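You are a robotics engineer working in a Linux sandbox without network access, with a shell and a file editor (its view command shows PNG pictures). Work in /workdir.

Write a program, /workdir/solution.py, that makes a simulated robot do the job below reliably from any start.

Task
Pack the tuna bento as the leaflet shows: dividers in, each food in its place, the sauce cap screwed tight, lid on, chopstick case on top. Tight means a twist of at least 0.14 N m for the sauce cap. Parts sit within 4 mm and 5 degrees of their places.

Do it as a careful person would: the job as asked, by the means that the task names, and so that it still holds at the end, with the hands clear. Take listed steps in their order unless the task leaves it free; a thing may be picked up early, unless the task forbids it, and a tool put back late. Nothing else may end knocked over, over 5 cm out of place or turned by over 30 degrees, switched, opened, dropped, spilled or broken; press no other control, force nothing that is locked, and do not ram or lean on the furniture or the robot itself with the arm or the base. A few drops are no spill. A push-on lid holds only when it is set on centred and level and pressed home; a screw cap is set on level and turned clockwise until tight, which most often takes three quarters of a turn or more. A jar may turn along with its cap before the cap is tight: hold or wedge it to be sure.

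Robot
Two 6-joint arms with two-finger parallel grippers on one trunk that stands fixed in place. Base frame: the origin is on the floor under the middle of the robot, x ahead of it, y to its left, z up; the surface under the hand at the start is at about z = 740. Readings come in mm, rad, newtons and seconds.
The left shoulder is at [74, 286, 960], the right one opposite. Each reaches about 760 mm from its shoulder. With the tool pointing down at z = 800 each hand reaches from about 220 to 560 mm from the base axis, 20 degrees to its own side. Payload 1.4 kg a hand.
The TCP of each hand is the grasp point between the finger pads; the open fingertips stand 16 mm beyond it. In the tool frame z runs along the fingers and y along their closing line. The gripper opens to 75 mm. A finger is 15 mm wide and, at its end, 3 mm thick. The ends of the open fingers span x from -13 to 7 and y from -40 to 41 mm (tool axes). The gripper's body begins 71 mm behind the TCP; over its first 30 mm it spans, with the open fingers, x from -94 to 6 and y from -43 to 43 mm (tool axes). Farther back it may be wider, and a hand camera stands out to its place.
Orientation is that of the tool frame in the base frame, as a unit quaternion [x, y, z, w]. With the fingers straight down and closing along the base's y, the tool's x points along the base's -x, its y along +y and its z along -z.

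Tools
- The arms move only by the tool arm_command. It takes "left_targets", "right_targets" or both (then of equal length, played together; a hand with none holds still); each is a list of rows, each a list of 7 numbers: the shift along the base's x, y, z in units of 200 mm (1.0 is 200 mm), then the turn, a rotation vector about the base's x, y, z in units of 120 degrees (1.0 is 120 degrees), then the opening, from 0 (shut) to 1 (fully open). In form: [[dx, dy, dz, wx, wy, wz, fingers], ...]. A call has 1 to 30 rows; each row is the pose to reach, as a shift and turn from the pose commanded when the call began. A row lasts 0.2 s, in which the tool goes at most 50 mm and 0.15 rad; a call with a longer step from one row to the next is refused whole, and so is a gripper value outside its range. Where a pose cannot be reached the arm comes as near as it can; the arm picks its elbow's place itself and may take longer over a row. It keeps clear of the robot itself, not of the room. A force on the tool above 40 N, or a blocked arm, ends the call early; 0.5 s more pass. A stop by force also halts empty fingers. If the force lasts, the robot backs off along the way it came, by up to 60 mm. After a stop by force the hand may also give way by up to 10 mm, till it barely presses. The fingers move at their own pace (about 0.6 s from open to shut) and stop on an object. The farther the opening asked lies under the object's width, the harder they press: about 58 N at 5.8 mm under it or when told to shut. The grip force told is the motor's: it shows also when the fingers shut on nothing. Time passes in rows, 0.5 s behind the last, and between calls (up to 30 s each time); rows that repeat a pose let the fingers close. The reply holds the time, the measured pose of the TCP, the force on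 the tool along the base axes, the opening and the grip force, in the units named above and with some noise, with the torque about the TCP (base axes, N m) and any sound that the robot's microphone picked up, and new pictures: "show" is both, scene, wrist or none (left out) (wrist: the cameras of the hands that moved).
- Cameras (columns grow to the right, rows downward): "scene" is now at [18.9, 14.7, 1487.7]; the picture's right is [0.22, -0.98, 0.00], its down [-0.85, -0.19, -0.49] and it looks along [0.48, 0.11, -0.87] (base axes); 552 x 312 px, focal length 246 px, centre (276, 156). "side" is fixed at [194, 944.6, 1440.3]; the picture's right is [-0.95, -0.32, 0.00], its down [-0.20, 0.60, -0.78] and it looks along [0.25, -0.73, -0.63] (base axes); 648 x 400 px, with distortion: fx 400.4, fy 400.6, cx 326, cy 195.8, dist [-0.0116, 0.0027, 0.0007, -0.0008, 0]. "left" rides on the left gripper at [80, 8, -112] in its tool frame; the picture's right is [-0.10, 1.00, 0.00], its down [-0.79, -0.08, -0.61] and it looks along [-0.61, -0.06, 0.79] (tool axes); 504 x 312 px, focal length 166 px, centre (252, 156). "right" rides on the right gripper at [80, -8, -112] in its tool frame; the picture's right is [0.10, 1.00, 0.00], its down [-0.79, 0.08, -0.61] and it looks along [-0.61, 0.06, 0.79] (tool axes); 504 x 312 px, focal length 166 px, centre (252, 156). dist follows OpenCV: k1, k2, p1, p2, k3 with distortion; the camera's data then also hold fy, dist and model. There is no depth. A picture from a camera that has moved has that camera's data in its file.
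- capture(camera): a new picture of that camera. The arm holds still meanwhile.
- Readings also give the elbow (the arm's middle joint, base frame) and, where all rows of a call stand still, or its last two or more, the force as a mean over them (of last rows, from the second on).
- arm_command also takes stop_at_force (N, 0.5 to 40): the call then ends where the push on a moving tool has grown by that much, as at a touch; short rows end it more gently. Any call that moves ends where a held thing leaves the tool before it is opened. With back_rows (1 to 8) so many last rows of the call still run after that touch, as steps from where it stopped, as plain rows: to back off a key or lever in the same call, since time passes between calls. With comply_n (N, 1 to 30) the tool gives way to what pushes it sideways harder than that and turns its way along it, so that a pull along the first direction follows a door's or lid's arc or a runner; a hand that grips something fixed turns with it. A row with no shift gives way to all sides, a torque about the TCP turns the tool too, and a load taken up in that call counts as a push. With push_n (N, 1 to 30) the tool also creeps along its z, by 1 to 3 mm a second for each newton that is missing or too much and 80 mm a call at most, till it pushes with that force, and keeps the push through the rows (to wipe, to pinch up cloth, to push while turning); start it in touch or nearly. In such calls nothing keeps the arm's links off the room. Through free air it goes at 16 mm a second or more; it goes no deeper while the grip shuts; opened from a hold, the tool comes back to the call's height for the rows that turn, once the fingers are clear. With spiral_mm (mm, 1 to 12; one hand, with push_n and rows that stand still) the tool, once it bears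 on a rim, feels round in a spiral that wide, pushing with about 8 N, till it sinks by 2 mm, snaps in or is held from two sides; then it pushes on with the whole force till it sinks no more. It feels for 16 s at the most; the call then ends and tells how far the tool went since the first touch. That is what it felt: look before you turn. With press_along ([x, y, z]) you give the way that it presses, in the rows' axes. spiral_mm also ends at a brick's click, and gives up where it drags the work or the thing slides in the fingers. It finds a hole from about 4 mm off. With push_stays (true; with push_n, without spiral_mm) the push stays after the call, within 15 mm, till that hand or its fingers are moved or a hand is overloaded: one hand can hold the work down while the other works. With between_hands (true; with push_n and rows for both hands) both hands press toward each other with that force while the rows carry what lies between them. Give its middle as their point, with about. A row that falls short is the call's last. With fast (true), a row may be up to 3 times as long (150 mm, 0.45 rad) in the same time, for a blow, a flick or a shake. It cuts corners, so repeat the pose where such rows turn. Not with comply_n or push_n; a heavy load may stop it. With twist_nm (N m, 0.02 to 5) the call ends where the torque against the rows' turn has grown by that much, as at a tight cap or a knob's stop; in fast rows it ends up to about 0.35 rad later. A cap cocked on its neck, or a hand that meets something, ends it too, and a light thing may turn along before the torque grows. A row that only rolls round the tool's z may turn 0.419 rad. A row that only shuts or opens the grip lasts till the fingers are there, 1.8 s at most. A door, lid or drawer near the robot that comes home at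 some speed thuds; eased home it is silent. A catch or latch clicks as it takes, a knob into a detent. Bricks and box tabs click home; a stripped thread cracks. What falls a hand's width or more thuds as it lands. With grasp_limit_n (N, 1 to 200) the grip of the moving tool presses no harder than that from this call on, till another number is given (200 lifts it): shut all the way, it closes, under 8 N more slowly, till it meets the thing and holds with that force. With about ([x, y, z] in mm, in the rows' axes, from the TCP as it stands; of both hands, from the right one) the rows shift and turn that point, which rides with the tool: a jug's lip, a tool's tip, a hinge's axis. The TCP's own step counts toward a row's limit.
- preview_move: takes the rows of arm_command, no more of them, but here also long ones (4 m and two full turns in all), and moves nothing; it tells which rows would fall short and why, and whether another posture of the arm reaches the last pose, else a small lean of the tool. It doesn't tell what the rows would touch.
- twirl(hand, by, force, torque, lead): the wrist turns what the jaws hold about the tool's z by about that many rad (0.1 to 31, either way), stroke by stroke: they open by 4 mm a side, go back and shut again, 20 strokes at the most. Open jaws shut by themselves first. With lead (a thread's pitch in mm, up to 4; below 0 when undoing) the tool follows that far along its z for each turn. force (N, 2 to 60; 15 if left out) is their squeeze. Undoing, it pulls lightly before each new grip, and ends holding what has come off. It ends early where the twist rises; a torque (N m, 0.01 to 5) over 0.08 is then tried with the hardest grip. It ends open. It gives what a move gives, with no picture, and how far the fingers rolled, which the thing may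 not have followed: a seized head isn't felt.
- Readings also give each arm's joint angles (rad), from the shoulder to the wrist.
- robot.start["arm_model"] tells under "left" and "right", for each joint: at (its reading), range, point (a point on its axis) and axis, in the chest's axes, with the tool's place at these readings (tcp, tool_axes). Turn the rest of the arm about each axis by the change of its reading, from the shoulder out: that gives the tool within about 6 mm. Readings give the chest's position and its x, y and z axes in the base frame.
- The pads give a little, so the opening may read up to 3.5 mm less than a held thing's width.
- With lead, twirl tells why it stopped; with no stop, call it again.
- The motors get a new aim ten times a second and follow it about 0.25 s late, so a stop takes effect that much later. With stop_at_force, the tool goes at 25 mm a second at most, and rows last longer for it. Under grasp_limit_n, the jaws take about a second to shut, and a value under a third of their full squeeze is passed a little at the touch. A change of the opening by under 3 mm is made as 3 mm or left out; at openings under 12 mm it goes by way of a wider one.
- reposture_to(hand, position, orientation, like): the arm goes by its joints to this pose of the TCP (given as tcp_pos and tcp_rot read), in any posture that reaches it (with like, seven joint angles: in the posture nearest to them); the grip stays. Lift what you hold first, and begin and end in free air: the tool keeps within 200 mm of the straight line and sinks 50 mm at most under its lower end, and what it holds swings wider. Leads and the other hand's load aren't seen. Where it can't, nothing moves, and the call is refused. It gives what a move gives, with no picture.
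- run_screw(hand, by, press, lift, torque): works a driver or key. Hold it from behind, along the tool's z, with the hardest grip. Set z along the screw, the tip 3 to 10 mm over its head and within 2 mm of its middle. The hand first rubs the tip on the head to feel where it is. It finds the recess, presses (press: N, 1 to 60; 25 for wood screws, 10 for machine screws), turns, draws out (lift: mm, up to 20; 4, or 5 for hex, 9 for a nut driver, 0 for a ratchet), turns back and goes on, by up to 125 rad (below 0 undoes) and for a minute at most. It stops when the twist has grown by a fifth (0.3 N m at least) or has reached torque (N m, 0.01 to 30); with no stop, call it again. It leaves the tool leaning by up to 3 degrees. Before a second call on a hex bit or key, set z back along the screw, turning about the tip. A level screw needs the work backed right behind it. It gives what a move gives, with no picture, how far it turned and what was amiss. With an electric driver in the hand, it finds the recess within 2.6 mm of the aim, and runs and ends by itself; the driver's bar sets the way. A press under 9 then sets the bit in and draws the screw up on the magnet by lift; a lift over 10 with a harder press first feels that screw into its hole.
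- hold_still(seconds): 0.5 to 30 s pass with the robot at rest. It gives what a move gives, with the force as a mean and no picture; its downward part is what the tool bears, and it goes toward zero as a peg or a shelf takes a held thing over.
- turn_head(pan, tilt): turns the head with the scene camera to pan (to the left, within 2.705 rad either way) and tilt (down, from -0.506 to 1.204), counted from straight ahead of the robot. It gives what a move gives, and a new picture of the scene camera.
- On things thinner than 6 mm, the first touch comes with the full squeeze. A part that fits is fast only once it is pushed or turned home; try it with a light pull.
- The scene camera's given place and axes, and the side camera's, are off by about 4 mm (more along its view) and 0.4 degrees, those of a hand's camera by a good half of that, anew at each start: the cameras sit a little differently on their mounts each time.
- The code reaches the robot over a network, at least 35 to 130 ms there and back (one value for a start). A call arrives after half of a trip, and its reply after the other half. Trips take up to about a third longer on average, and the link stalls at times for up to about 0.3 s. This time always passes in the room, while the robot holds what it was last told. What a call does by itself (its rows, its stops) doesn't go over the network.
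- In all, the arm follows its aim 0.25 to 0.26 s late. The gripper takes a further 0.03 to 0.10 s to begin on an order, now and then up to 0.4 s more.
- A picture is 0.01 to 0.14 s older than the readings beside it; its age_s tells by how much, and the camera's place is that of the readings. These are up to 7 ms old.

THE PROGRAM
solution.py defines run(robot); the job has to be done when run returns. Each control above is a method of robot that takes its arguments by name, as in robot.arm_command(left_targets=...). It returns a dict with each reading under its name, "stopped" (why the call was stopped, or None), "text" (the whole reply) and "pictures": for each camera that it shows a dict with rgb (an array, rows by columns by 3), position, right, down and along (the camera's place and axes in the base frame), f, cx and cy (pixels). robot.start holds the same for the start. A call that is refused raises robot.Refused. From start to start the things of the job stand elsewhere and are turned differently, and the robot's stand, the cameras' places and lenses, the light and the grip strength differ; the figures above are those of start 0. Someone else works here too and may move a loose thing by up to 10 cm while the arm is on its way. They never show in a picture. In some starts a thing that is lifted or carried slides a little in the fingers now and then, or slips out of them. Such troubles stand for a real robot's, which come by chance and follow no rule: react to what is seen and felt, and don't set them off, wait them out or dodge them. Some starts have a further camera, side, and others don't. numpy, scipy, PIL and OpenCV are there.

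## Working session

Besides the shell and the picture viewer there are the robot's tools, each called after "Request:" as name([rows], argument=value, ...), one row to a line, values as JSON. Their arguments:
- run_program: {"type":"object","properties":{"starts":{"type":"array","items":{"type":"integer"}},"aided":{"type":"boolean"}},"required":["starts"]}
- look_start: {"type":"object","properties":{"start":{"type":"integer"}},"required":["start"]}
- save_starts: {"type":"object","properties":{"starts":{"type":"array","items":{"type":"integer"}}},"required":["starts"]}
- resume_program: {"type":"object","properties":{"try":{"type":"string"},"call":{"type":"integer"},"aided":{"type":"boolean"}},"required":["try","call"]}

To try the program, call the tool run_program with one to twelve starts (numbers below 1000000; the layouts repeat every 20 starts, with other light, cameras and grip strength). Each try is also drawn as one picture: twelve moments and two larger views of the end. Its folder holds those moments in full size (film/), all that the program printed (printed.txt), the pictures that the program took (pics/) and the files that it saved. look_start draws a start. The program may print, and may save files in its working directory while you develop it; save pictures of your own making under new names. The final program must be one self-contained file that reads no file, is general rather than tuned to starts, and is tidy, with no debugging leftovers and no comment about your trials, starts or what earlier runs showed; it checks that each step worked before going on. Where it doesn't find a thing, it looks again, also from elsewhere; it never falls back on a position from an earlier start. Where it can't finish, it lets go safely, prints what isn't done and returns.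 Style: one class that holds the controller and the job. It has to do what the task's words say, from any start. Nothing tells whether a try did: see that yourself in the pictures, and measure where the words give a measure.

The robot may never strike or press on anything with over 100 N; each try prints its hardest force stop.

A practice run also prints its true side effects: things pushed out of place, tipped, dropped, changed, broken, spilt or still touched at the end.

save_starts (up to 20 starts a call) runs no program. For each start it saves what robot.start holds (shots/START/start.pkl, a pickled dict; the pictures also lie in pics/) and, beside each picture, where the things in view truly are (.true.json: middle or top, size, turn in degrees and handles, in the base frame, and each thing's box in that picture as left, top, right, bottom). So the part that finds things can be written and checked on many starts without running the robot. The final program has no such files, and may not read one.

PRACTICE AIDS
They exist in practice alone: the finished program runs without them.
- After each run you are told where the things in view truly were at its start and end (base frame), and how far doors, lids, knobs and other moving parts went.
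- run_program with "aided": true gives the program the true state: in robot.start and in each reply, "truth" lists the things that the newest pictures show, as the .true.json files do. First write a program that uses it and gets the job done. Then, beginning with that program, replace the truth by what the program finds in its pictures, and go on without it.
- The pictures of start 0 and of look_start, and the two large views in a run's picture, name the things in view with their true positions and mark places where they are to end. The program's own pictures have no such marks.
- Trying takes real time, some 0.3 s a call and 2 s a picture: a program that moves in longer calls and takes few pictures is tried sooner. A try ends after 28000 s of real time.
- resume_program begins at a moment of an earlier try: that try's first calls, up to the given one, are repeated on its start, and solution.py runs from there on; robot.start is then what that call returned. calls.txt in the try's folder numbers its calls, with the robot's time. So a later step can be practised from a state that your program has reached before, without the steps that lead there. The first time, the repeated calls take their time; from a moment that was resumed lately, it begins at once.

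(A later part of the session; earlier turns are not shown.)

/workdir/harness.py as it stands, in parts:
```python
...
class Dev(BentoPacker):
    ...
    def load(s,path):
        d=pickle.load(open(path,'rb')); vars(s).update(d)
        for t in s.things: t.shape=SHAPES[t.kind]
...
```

```bash
cd /workdir && cat harness.py mock.py exp/e1.py exp/e2.py exp/e6.py tmp/ob.py tmp/off.py tmp/t4.py
```

```text
# ======== dev harness
import pickle, time, traceback
np.set_printoptions(precision=1, suppress=True, linewidth=170)
NAME={'bento box':'box','seared tuna slice':'tuna','omelette slice':'omelette','cucumber roll':'roll','bento lid':'lid'}
U=np.array([1,1,1,1/DEG,1/DEG,1/DEG])
def tpose(t): return shift(*t['centre'])@turn(2,t['yaw']*DEG)
class Tap:
    def __init__(s,robot): s._r=robot; s.start=robot.start; s.Refused=robot.Refused; s.n=0; s.t=robot.start.get('t',0); s.last=dict(robot.start); s.f=open('calls.pkl','wb'); s.packer=None
    def __getattr__(s,name):
        def call(**kw):
            s.n+=1
            try: r=getattr(s._r,name)(**kw)
            except s.Refused as e: print(f'[{s.n}] REFUSED',name,str(e)[:200]); raise
            s.last.update({k:v for k,v in r.items() if k!='pictures'}); s.t=r.get('t',s.t); s.pics=r.get('pictures')
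            odd={k:v for k,v in r.items() if 'out of reach' in k or 'sound' in k or 'hear' in k or (k=='stopped' and v)}
            if odd: print(f'[{s.n}] t={s.t}',name,str(odd)[:230])
            pickle.dump((s.n,name,kw,{k:v for k,v in r.items() if k not in('pictures','truth')}),s.f); s.f.flush()
            return r
        return call
class Dev(BentoPacker):
    def __init__(s,robot):
        s.obs=open('obs.pkl','wb'); s.quiet=False; s.t0=time.time(); super().__init__(Tap(robot))
    def say(s,*a): print(f'[{s.robot.n}] t={s.robot.t:.0f}',*a)
    def truth(s,kind): return [t for t in s.robot.last.get('truth',[]) if NAME.get(t['name'],t['name'])==kind]
    def of(s,kind): return [t for t in s.things if t.kind==kind]
    def from_truth(s):
        for kind in set(KINDS):
            for th,t in zip(s.of(kind),sorted(s.truth(kind),key=lambda t:-t['centre'][0])):
                P=tpose(t); flat=t['tilt']==0; s.assume(th,P,s.spread(th,P,4,.6 if flat else 3,.005 if flat else .03 if t['tilt']<5 else .3,.03))
        s.set_room(shift(*s.of('long divider')[0].pose[:3,3]))
    def view_of(s,camera,picture):
        v=super().view_of(camera,picture); v.n=s.robot.n; v.camera=camera; v.width=s.arms[camera].width if camera in s.arms else 0; v.gains=np.median(s.gains.get(camera,[np.ones(3)])[-9:],0); return v
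    def observe(s,view,thing,*a,**k):
        rows=np.r_[s.arms[view.hand].rows,thing.rows]; M0,J=s.expect(view,thing); cov=J@s.cov[np.ix_(rows,rows)]@J.T; blocks=s.blocks(s.camera(view),[thing])
        ok=super().observe(view,thing,*a,**k); M1,_=s.expect(view,thing)
        pickle.dump(dict(n=view.n,hand=view.hand,width=view.width,gains=view.gains,kind=thing.kind,held=thing.hand,M0=M0,M1=M1,cov=cov,ok=ok,blocks=blocks,cam=s.camera(view)),s.obs); s.obs.flush()
        if not(s.quiet and ok): s.say(' see',thing.kind,'held' if thing.hand else '',untwist(inv(M0)@M1)*U if ok else 'FAILED')
        return ok
    def layout(s):
        T=pickle.load(open('/workdir/tmp/truths.pkl','rb')); box=lambda L:np.array([t['centre'] for t in L if t['name']=='bento box'][0])
        return min(range(20),key=lambda n:norm(box(T[n])-box(s.robot.start['truth'])))
    def force(s,hand='left'): return np.array(s.robot.last.get(hand+'_mean force',s.robot.last[hand+'_ft_force']))
    def save(s,name):
        pickle.dump({k:v for k,v in vars(s).items() if k not in('robot','obs','t0')},open(name+'.state','wb')); s.say('state saved',name)
    def load(s,path):
        d=pickle.load(open(path,'rb')); vars(s).update(d)
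        for t in s.things: t.shape=SHAPES[t.kind]
MOCK=False
def run(robot):
    s=Dev(robot)
    try: experiment(s)
    except Exception: print(''.join(traceback.format_exc().splitlines(True)[-7:])[-900:])
    s.say('end; real',round(time.time()-s.t0),'cpu',round(time.process_time()))
"""kinematic mock: python mock.py START...  (runs solution.py with vision stubbed)"""
import os,sys,pickle,json,time; os.environ['OMP_NUM_THREADS']=os.environ['OPENBLAS_NUM_THREADS']='1'
sys.path.insert(0,'/workdir'); os.makedirs('/workdir/tmp/mock',exist_ok=True); os.chdir('/workdir/tmp/mock')
import solution as S; from solution import *
class Mock:
    class Refused(Exception): pass
    def __init__(s,n):
        s.start=pickle.load(open(f'/workdir/shots/{n}/start.pkl','rb')); s.t=0; s.n=n
        s.start['truth']=pickle.load(open('/workdir/tmp/truths.pkl','rb'))[n]
        p=S.BentoPacker(SimpleNamespace(start=s.start)); s.cmd={h:a.q.copy() for h,a in p.arms.items()}; s.q={h:q.copy() for h,q in s.cmd.items()}; s.w={h:75. for h in SIDE}; s.want=0
    def reply(s):
        r=dict(t=s.t,stopped=None,pictures={})
        for h,q in s.q.items():
            k=SIDE[h]; r[h+'_joint angles']=[-k*q[0],q[1],0,q[2],q[3],k*q[4]+np.pi/2,k*q[5]]; r[h+'_tcp_pos']=forward(h,q)[:3,3]; r[h+'_width']=s.w[h]; r[h+'_ft_force']=[0,0,0]; r[h+'_torque']=[0,0,0]
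        return r
    def reposture_to(s,hand,position,orientation):
        T=shift(*position); T[:3,:3]=Rotation.from_quat(orientation).as_matrix(); s.cmd[hand]=inverse(hand,T); s.t+=.8; return s.reply()
    def arm_command(s,**kw):
        for h in SIDE:
            rows=np.array(kw.get(h+'_targets',[]))
            if len(rows):
                T0=forward(h,s.cmd[h]); prev=T0; s.t+=.2*len(rows)+.6
                for r in rows:
                    T=twist(np.r_[0,0,0,r[3:6]*120*DEG])@T0; T[:3,3]=T0[:3,3]+r[:3]*200; d=untwist(inv(prev)@T); prev=T
                    assert norm(d[:3])<=50 and norm(d[3:])<=.15,d
                    q=s.cmd[h]=inverse(h,T); lag=friction_lag(h,q); s.q[h]=np.clip(s.q[h],q-lag,q+lag)
                    assert joint_margin(q)>-.03,('out of reach',h,q)
                s.w[h]=r[6]*75 or s.want
        return s.reply()
    def capture(s,camera): s.t+=.3; return dict(pictures={camera:None})
    def turn_head(s,**k): return s.reply()
    def twirl(s,**k): return s.reply()
    def hold_still(s,**k): return s.reply()
S.MOCK=True
S.Dev.view_of=lambda s,c,p:SimpleNamespace(hand=c,q=s.arms[c].q,slack=s.arms[c].slack,n=0)
S.Dev.observe=lambda s,v,t,*a,**k:True
_g=S.Dev.grasp
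def grasp(s,hand,thing,grip): s.robot._r.want=grip.width; return _g(s,hand,thing,grip)
S.Dev.grasp=grasp
if __name__=='__main__':
    for n in sys.argv[1:]:
        t0=time.time(); m=Mock(int(n)); S.run(m); print(f'== start {n}: sim {m.t:.0f} s, cpu {time.time()-t0:.0f} s')
def move_box(s):
    h='left'; box=s.box
    G=np.array([turn(2,a)@shift(0,-85.8,20)@turn(2,f)@turn(0,0)@FLIP@shift(2) for a in(0,np.pi) for f in(0,np.pi)])
    goals=np.array([shift(x,y,777.5)@turn(2,yaw_of(box.pose)+a) for x in(460,470) for y in(100,140,170,200) for a in(.6,-.6)])
    pts=corner_points(box.shape); goals=goals[s.clearance(goals,np.c_[pts,0*pts[:,0]],[box],False)>8]
    c=s.awkwardness(h,box.pose@G)[:,None]+s.awkwardness(h,goals[None]@G[:,None]); i,j=np.unravel_index(c.argmin(),c.shape); s.say('grip',i,goals[j][:3,3],c.min())
    grip=SimpleNamespace(pose=G[i],width=4.2,force=200,wobble=(.03,.03,.01))
    s.travel(h,s.joints_for(h,box.pose@grip.pose@shift(z=-45)),30)
    s.aim(h,lambda:box.pose@grip.pose@shift(z=-45),[box]); s.slide(h,box.pose@grip.pose); s.aim(h,lambda:box.pose@grip.pose,[box])
    s.say('grasp',s.grasp(h,box,grip),s.arms[h].width,s.force()); 
    if box.hand:
        s.observe(s.picture(h),box); z0=s.tool(h)[2,3]
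        s.slide(h,shift(z=60)@s.tool(h)); s.say('lifted',s.tool(h)[2,3]-z0,s.force()); s.observe(s.picture(h),box); s.say('box tilt',tilt_of(s.where(box))/DEG)
        s.slide(h,shift(z=60)@goals[j]@inv(box.pose)); s.observe(s.picture(h),box)
        s.slide(h,goals[j]@inv(box.pose)); s.observe(s.picture(h),box); s.say('down',s.where(box)[:3,3],s.force())
        s.release(h,30)
    s.slide(h,shift(z=60)@s.tool(h)); s.observe(s.picture(h),box); s.say('box',box.pose[:3,3],yaw_of(box.pose)/DEG)
def divider(s,th,seat,offsets):
    h='left'; box=s.box
    G=np.array([shift(x,0,13)@turn(2,f)@FLIP@shift(2) for x,f in offsets]); seats=np.array([seat,seat@turn(2,np.pi)])
    c=s.awkwardness(h,th.pose@G)[:,None]+s.awkwardness(h,box.pose@seats[None]@G[:,None]); i,j=np.unravel_index(c.argmin(),c.shape); s.say('grip',i,j,c.min()); seat=seats[j]
    grip=SimpleNamespace(pose=G[i],width=5,force=200,wobble=(.02,.02,.01))
    s.travel(h,s.joints_for(h,th.pose@grip.pose@shift(z=-35)),30)
    s.aim(h,lambda:th.pose@grip.pose@shift(z=-35),[th]); s.slide(h,th.pose@grip.pose); s.aim(h,lambda:th.pose@grip.pose,[th])
    s.say('grasp',s.grasp(h,th,grip),s.arms[h].width); s.observe(s.picture(h),th)
    s.slide(h,shift(z=55)@s.tool(h)); s.observe(s.picture(h),th); s.say('in hand',untwist(th.pose@grip.pose)*U)
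    at=lambda z:box.pose@shift(z=z)@seat@inv(th.pose)
    s.travel(h,s.joints_for(h,at(62))); s.aim(h,lambda:at(56),[box],.5); s.slide(h,at(44),20); s.aim(h,lambda:at(44),[box],.5)
    for z in(38,32,26,20,14,8,2,-4,-10):
        s.slide(h,at(z),15); s.observe(s.picture(h),box); s.say(z,untwist(inv(box.pose@seat)@s.where(th))*U,s.force())
    s.slide(h,at(0),15); s.release(h,16); s.slide(h,shift(z=60)@s.tool(h)); s.observe(s.picture(h),box); s.say(s.truth(th.kind),s.truth('box'))
def experiment(s):
    s.from_truth(); h='left'; s.park('right'); s.calibrate(h); s.say('cal',s.arms[h].errors[:6]/DEG); s.quiet=True
    if s.box.pose[1,3]<200: return move_box(s)
    divider(s,s.of('long divider')[0],shift(z=-4.5),[(0,0),(0,np.pi)])
    divider(s,s.of('short divider')[0],shift(40.2,0,-4.5)@turn(2,np.pi/2),[(20,0),(-20,np.pi)])
def grips(s,h,th,z):
    G=np.array([turn(2,a)@shift(z=z)@FLIP for a in np.arange(0,6.28,.3)])
    P=shift(*th.pose[:3,3])
    c=s.awkwardness(h,P@G)+(8-s.clearance(P@G,hand_points(56),[th],False)).clip(0)+abs(inverse(h,P@G)[:,5])*.1
    return inv(th.pose)@P@G[c.argmin()]
TOL=(1.2,1.2,1.5,.02,.02,.03)
def experiment(s):
    s.from_truth(); s.quiet=True; h='right'; s.park('left'); s.calibrate(h); 
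    PC=pickle.load(open('/workdir/tmp/potcap.pkl','rb')); lay=s.layout()
    s.say('layout',lay)
    for k,th in(('pot',s.pot),('cap',s.cap)):
        P=shift(*PC[lay][k]); s.assume(th,P,s.spread(th,P,6,2,.003,0))
    for th in(s.pot,s.cap):
        g=grips(s,h,th,0); s.travel(h,s.joints_for(h,th.pose@g@shift(z=-80)),75); s.say(th.kind,s.observe(s.picture(h),th),th.pose[:3,3])
        for d in((0,0,-40),(-30,0,-40),(70,0,-45)):
            s.travel(h,s.joints_for(h,th.pose@g@shift(*d)),75); s.say(th.kind,s.observe(s.picture(h),th),th.pose[:3,3])
        T=th.pose@g@turn(1,-.6)@shift(z=-45)
        if np.isfinite(s.awkwardness(h,T)): s.travel(h,s.joints_for(h,T),75); s.say('oblique',s.observe(s.picture(h),th),th.pose[:3,3])
    for z in(3,27):
        g=grips(s,h,s.pot,z); s.travel(h,s.joints_for(h,s.pot.pose@g@shift(z=-45)),56); s.slide(h,s.pot.pose@g); n=s.robot.n; s.aim(h,lambda:s.pot.pose@g,[s.pot],TOL)
        s.say('pot width at',z,s.fingers(h,0,10),s.robot.last[h+'_grip_force'],s.robot.n-n); s.picture(h); s.fingers(h,56); s.slide(h,s.pot.pose@g@shift(z=-45))
    g=grips(s,h,s.cap,12.5); s.travel(h,s.joints_for(h,s.cap.pose@g@shift(z=-45)),56); s.slide(h,s.cap.pose@g); s.aim(h,lambda:s.cap.pose@g,[s.cap],TOL)
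    s.say('cap',s.grasp(h,s.cap,SimpleNamespace(pose=g,width=40,force=30,wobble=(.01,.02,0))),s.arms[h].width); s.picture(h)
    s.slide(h,shift(z=60)@s.tool(h)); s.say(s.observe(s.picture(h),s.cap),s.cap.pose[:3,3]); s.save('cap')
def frame(p,z,x):
    z=unit(np.array(z,float)); x=unit(x-z*(z@x)); T=shift(*p); T[:3,:3]=np.c_[x,np.cross(z,x),z]; return T
def experiment(s):
    s.set_room(shift(420,100,767)); s.park('right'); s.park('left')
    def test(name,A,B):
        s.say(name,inverse('left',A),inverse('right',B),inverse('right',B@shift(z=-130)))
        if min(joint_margin(inverse('left',A)),joint_margin(inverse('right',B)),joint_margin(inverse('right',B@shift(z=-130))))<0: return
        s.park('right'); s.travel('left',inverse('left',A),39); s.travel('right',inverse('right',B@shift(z=-130)),60)
        if MOCK: return
        T0=forward('right',s.arms['right'].command); P=B@shift(z=np.arange(-120,41,10))
        r=s.robot.preview_move(right_targets=np.c_[(P-T0)[:,:3,3]/200,untwist(P@inv(T0))[:,3:]/(120*DEG),np.full(len(P),.8)].tolist()); print(r['text'][:420]); s.picture('right')
        s.follow('right',inverse('right',B@shift(z=np.array([-150,-170.]))))
    A=forward('left',np.array([-0.35,0.52,1.7,0.15,-0.55,0.]))
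    for az in(-1.7,-.9,-2.5):
        A2=A@turn(2,-1.7-az); test('az %.1f'%az,A2,A@turn(2,-1.7)@shift(z=33)@turn(1,-np.pi/2)@shift(z=-8))
from off import *
import json
def stream(path):
    f=open(path,'rb')
    while True:
        try: yield pickle.load(f)
        except Exception: return
def rundir(r): return sorted(glob.glob(f'runs/{r}*'))[0]
def pic(run,n,cam):
    j=json.load(open(f'{run}/pics/{n:03d}_{cam}.json')); j=j.get('camera',j); j['rgb']=cv2.imread(f'{run}/pics/{n:03d}_{cam}.png')[...,::-1].copy(); return j
import functools
@functools.cache
def files(run,cam):
    F=sorted([f for f in glob.glob(f'{run}/pics/*_{cam}.png') if '/000_' not in f],key=lambda f:int(f.split('/')[-1].split('_')[0]))
    N=[n for n,name,kw,r in stream(run+'/calls.pkl') if kw.get('camera')==cam or (name=='turn_head' and cam=='scene')]
    return dict(zip(N[::-1],F[::-1]) if len(F)>len(N) else zip(N,F))
def oview(run,o):
    rgb=cv2.imread(files(run,o['hand'])[o['n']])[...,::-1].copy()
    v=make_view(dict(rgb=rgb,position=[0,0,0],right=[1,0,0],down=[0,1,0],along=[0,0,1],f=166.2,cx=252,cy=156)); develop(v,rgb,np.ones(3) if o['gains'] is None else o['gains']); v.hand=o['hand']; v.rgb=rgb; mask_hand(v,o['width']); return v
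def show(run,o,k=2,crop=None,Ms=('M0','M1')):
    v=oview(run,o); im=up(v.rgb,k); sh=SHAPES[o['kind']]
    for M,c in zip(Ms,((0,0,255),(0,255,255))): draw(im,v,sh,o[M] if isinstance(M,str) else M,k,c)
    if crop:
        u,w=np.clip(project(v,o['M1'][:3,3]),crop,[504-crop,312-crop]).astype(int); im=im[(w-crop)*k:(w+crop)*k,(u-crop)*k:(u+crop)*k].copy()
    cv2.putText(im,f"{run[-6:]} {o['n']} {'ok' if o['ok'] else 'FAIL'}",(3,14),0,.5,(255,255,0),1); return im
import os; os.environ['OMP_NUM_THREADS']=os.environ['OPENBLAS_NUM_THREADS']='1'
import sys,pickle,glob,time; sys.path.insert(0,'/workdir')
from lib import *; import lib
from mont import grid as mgrid,up
np.set_printoptions(precision=2,suppress=True,linewidth=190)
NAME={'bento box':'box','seared tuna slice':'tuna','omelette slice':'omelette','cucumber roll':'roll','bento lid':'lid'}
def tpose(t): return shift(*t['centre'])@turn(2,t['yaw']*DEG)
def load(run):
    L=pickle.load(open(run+'/log.pkl','rb')); s=BentoPacker(SimpleNamespace(start=L[0]['r'])); tr={}
    for t in L[0]['r']['truth']: tr.setdefault(NAME.get(t['name'],t['name']),[]).append(t)
    return L,s,tr
def replay(L,s):
    for e in L[1:]:
        if 'left_tcp_pos' in e['r']: s.take_readings(e['r'])
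        for c,p in (e['r'].get('pictures') or {}).items():
            v=s.view_of(c,p); v.rgb=p['rgb']; yield e['tag'],v
def draw(im,v,shape,M,k=1,col=(0,255,255)):
    pts,px,n,_,_=edge_points(v,shape,M,(np.zeros((0,4,4)),np.zeros((0,3))))
    for p in px: cv2.circle(im,tuple(((p+.5)*k-.5).round().astype(int)),0 if k<4 else 1,col,-1)

if os.path.exists('/workdir/tmp/a.png'): os.remove('/workdir/tmp/a.png')
from off import *
ims=[]; PC=pickle.load(open('tmp/potcap.pkl','rb')); SMALL=lambda s:[t for t in s.things if t.shape.half.max()<50]
def err(th,tr):
    t=min(tr[th.kind],key=lambda t:norm(t['centre']-th.pose[:3,3])); d=th.pose[:3,3]-t['centre']
    return t,norm(d[:2]),d[2],tilt_of(th.pose)*57,abs(wrap(yaw_of(th.pose)-t['yaw']*DEG,np.pi))*57*bool(th.shape.period)
for run in sorted(glob.glob('runs/01[12]_*')):
    if len(sys.argv)>1 and run.split('start')[1] not in sys.argv[1:]: continue
    L,s,tr=load(run); t0=time.time(); V=[]; out=[]
    for tag,v in replay(L,s):
        if tag=='head':
            rack=SimpleNamespace(kind='rack',shape=SHAPES['rack'],pose=None,hand=None,rows=s.things[3].rows); scene=v
            s.identify([v],[s.box],(200,-400,800,600)); s.things.append(rack); s.identify([v],[rack],(200,-400,800,600)); s.things.pop()
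            if rack.pose is None: print(run,'no rack'); break
            out.append('rack %.2f %.2f %.0f'%(max(s.found,key=lambda e:e.merit).share,max(s.found,key=lambda e:e.merit).outline,norm(rack.pose[:2,3]-max(tr['short divider'],key=lambda t:t['centre'][0])['centre'][:2])))
            P=shift(*rack.pose[:2,3],767)@turn(2,wrap(yaw_of(rack.pose)+np.pi/2,np.pi)); s.set_room(P@shift(38))
            for th,x in zip(s.things[3:6],(38,0,-38)): Q=P@shift(x)@turn(2,-np.pi/2); s.assume(th,Q,s.spread(th,Q,6,.5,.004,.02))
            s.loosen(s.box,5,0,0,.02)
        elif tag=='box':
            s.observe(v,s.box); V.append(v)
            if len(V)>4: [s.observe(v,th) for th in s.things[3:6]]
        elif v.hand: V.append(v); v.tag=tag
    x,y=s.things[3].pose[:2,3]; s.set_room(shift(x,y,767)); R=(x-150,y-520,x+330,y+600)
    VL=[v for v in V if v.hand=='left'][:7]+[v for v in V if getattr(v,'tag','')=='lid']; VR=[v for v in V if v.hand=='right'][:7]+[v for v in V if getattr(v,'tag','')=='over']
    t0=time.time(); miss=s.identify(VL,[s.lid,s.case],(x-170,y-50,x+330,y+600)); miss+=s.identify(VR+VL[:3],SMALL(s),(x-150,y-520,x+330,y+20))
    for th in s.things:
        if th.pose is not None and th.kind in tr:
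            t,e,dz,tl,dy=err(th,tr)
            if e>8 or abs(tl-t['tilt'])>12 or(dy>8 and tl<45): out.append(f"{th.kind} off {e:.0f} dz {dz:.0f} tilt {tl:.0f}/{t['tilt']} yaw {dy:.0f}")
    print(run[-2:],*out,'MISSING',[t.kind for t in miss],'pot tilt %.0f'%(tilt_of(s.pot.pose)*57 if s.pot.pose is not None else -1),'%.0fs'%(time.time()-t0),sep=' | ')
    im=up(scene.rgb,2)
    for th in s.things:
        if th.pose is not None: draw(im,scene,th.shape,inv(scene.pose)@th.pose,2); cv2.putText(im,th.kind[:2],tuple((project(scene,(inv(scene.pose)@th.pose)[:3,3])*2+[12,0]).astype(int)),0,.4,(0,0,255))
    ims.append(im[140:480,180:900])
mgrid(ims,2)
```

```bash
cd /workdir && head -c 2500 tmp/summ.txt; echo; cat mont.py; ls shots/0 shots/0/pics; python -c "
import pickle
T=pickle.load(open('tmp/truths.pkl','rb'))
for t in T[0]: print(t)
" | head -20 | cut -c1-200
```

```text
== start 0 ['scene', 'right', 'left', 'side'] [267.0, 58.8, 978.5] [326.5, -219.7, 977.3] [-0.1, 0.1, 960.1] [0.222, 1.058] [('scene', 245.9, (312, 552, 3)), ('right', 166.2, (312, 504, 3)), ('left', 166.2, (312, 504, 3)), ('side', 400.4, (400, 648, 3))]
    bean cup [575.0, -388.0, 757.0] [35.0, 35.0, 26.0] -12.0 20 [738.0, 777.0] 
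    bento box [547.0, 22.0, 775.0] [247.0, 176.0, 55.0] -180.0 1 [745.0, 806.0] 
    bento lid [427.0, 489.0, 761.0] [247.0, 176.0, 22.0] -2.0 0 [750.0, 772.0] 
    cucumber roll [280.0, -327.0, 758.0] [32.0, 32.0, 24.0] -169.0 30 [738.0, 777.0] 
    cucumber roll [364.0, -145.0, 762.0] [32.0, 32.0, 24.0] 75.0 0 [750.0, 774.0] 
    ginger cup [327.0, -72.0, 763.0] [35.0, 35.0, 26.0] -1.0 0 [750.0, 776.0] 
    long divider [393.0, 70.0, 767.0] [235.0, 5.0, 34.0] -90.0 0 [750.0, 784.0] 
    omelette slice [502.0, -339.0, 761.0] [26.0, 42.0, 22.0] 98.0 0 [750.0, 772.0] 
    omelette slice [560.0, -255.0, 761.0] [26.0, 42.0, 22.0] -90.0 0 [750.0, 772.0] 
    rice ball [645.0, -111.0, 754.0] [31.0, 48.0, 29.0] 19.0 0 [740.0, 769.0] 
    rice ball [650.0, -187.0, 755.0] [31.0, 48.0, 29.0] 32.0 90 [740.0, 771.0] 
    seared tuna slice [410.0, -252.0, 758.0] [22.0, 44.0, 16.0] -47.0 0 [750.0, 766.0] 
    seared tuna slice [480.0, -215.0, 758.0] [22.0, 44.0, 16.0] -90.0 0 [750.0, 766.0] 
    seared tuna slice [560.0, -315.0, 758.0] [22.0, 44.0, 16.0] -20.0 0 [750.0, 766.0] 
    short divider [317.0, 70.0, 767.0] [164.0, 5.0, 34.0] -90.0 0 [750.0, 784.0] 
    short divider [355.0, 70.0, 767.0] [164.0, 5.0, 34.0] -90.0 0 [750.0, 784.0] 
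== start 1 ['scene', 'right', 'left', 'side'] [290.3, 165.7, 977.1] [271.3, -453.9, 1015.1] [-0.3, -0.1, 960.1] [0.286, 1.098] [('scene', 241.9, (312, 552, 3)), ('right', 166.2, (312, 504, 3)), ('left', 166.2, (312, 504, 3)), ('side', 537.3, (400, 648, 3))]
    bean cup [322.0, -199.0, 763.0] [35.0, 35.0, 26.0] -81.0 0 [750.0, 776.0] 
    bento box [482.0, 255.0, 777.0] [247.0, 176.0, 55.0] 80.0 0 [750.0, 805.0] 
    bento lid [364.0, 567.0, 761.0] [247.0, 176.0, 22.0] -178.0 0 [750.0, 772.0] 
    cucumber roll [329.0, -116.0, 762.0] [32.0, 32.0, 24.0] -41.0 0 [750.0, 774.0] 
    cucumber roll [460.0, -284.0, 757.0] [32.0, 32.0, 24.0] 36.0 24 [737.0, 777.0] 
    ginger cup [280.0, -23.0, 763.0] [35.0, 35.0, 26.0] -59.0 0 [750.0, 776.0] 
    long divider [343.0, 170.0, 767.0] [235.0, 5.0, 34.0] -90.0 0 [750.0, 784.0] 
    omelette slice [396.0, -182.0, 761.0] [26.0, 42.0, 22.0] -70.0 0 [750.0, 772.0] 
    o
import sys,pickle,cv2,numpy as np
def pics(run): return [(t,r['pictures'][t.split()[1]],r) for t,r,_ in pickle.load(open(run+'/log.pkl','rb')) if t.startswith('cap')]
def grid(ims,n,out='tmp/a.png'):
    h=max(i.shape[0] for i in ims);w=max(i.shape[1] for i in ims)
    ims=[cv2.copyMakeBorder(i,0,h-i.shape[0],0,w-i.shape[1],0) for i in ims]
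    ims+=[np.zeros_like(ims[0])]*(-len(ims)%n)
    cv2.imwrite(out,np.vstack([np.hstack(ims[i:i+n]) for i in range(0,len(ims),n)])[...,::-1])
def up(im,k): return cv2.resize(im,None,fx=k,fy=k,interpolation=cv2.INTER_CUBIC)
shots/0:
pics
start.pkl

shots/0/pics:
000_left.json
000_left.png
000_left.true.json
000_right.json
000_right.png
000_right.true.json
000_scene.json
000_scene.png
000_scene.true.json
000_side.json
000_side.png
000_side.true.json
{'name': 'bean cup', 'centre': [575.0, -388.0, 757.0], 'size': [35.0, 35.0, 26.0], 'yaw': -12.0, 'tilt': 20.0, 'foot_top_z': [738.0, 777.0]}
{'name': 'bento box', 'centre': [547.0, 22.0, 775.0], 'size': [247.0, 176.0, 55.0], 'yaw': -180.0, 'tilt': 1.0, 'foot_top_z': [745.0, 806.0]}
{'name': 'bento lid', 'centre': [427.0, 489.0, 761.0], 'size': [247.0, 176.0, 22.0], 'yaw': -2.0, 'tilt': 0.0, 'foot_top_z': [750.0, 772.0]}
{'name': 'cucumber roll', 'centre': [280.0, -327.0, 758.0], 'size': [32.0, 32.0, 24.0], 'yaw': -169.0, 'tilt': 30.0, 'foot_top_z': [738.0, 777.0]}
{'name': 'cucumber roll', 'centre': [364.0, -145.0, 762.0], 'size': [32.0, 32.0, 24.0], 'yaw': 75.0, 'tilt': 0.0, 'foot_top_z': [750.0, 774.0]}
{'name': 'ginger cup', 'centre': [327.0, -72.0, 763.0], 'size': [35.0, 35.0, 26.0], 'yaw': -1.0, 'tilt': 0.0, 'foot_top_z': [750.0, 776.0]}
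{'name': 'long divider', 'centre': [393.0, 70.0, 767.0], 'size': [235.0, 5.0, 34.0], 'yaw': -90.0, 'tilt': 0.0, 'foot_top_z': [750.0, 784.0]}
{'name': 'omelette slice', 'centre': [502.0, -339.0, 761.0], 'size': [26.0, 42.0, 22.0], 'yaw': 98.0, 'tilt': 0.0, 'foot_top_z': [750.0, 772.0]}
{'name': 'omelette slice', 'centre': [560.0, -255.0, 761.0], 'size': [26.0, 42.0, 22.0], 'yaw': -90.0, 'tilt': 0.0, 'foot_top_z': [750.0, 772.0]}
{'name': 'rice ball', 'centre': [645.0, -111.0, 754.0], 'size': [31.0, 48.0, 29.0], 'yaw': 19.0, 'tilt': 0.0, 'foot_top_z': [740.0, 769.0]}
{'name': 'rice ball', 'centre': [650.0, -187.0, 755.0], 'size': [31.0, 48.0, 29.0], 'yaw': 32.0, 'tilt': 90.0, 'foot_top_z': [740.0, 771.0]}
{'name': 'seared tuna slice', 'centre': [410.0, -252.0, 758.0], 'size': [22.0, 44.0, 16.0], 'yaw': -47.0, 'tilt': 0.0, 'foot_top_z': [750.0, 766.0]}
{'name': 'seared tuna slice', 'centre': [480.0, -215.0, 758.0], 'size': [22.0, 44.0, 16.0], 'yaw': -90.0, 'tilt': 0.0, 'foot_top_z': [750.0, 766.0]}
{'name': 'seared tuna slice', 'centre': [560.0, -315.0, 758.0], 'size': [22.0, 44.0, 16.0], 'yaw': -20.0, 'tilt': 0.0, 'foot_top_z': [750.0, 766.0]}
{'name': 'short divider', 'centre': [317.0, 70.0, 767.0], 'size': [164.0, 5.0, 34.0], 'yaw': -90.0, 'tilt': 0.0, 'foot_top_z': [750.0, 784.0]}
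{'name': 'short divider', 'centre': [355.0, 70.0, 767.0], 'size': [164.0, 5.0, 34.0], 'yaw': -90.0, 'tilt': 0.0, 'foot_top_z': [750.0, 784.0]}
```

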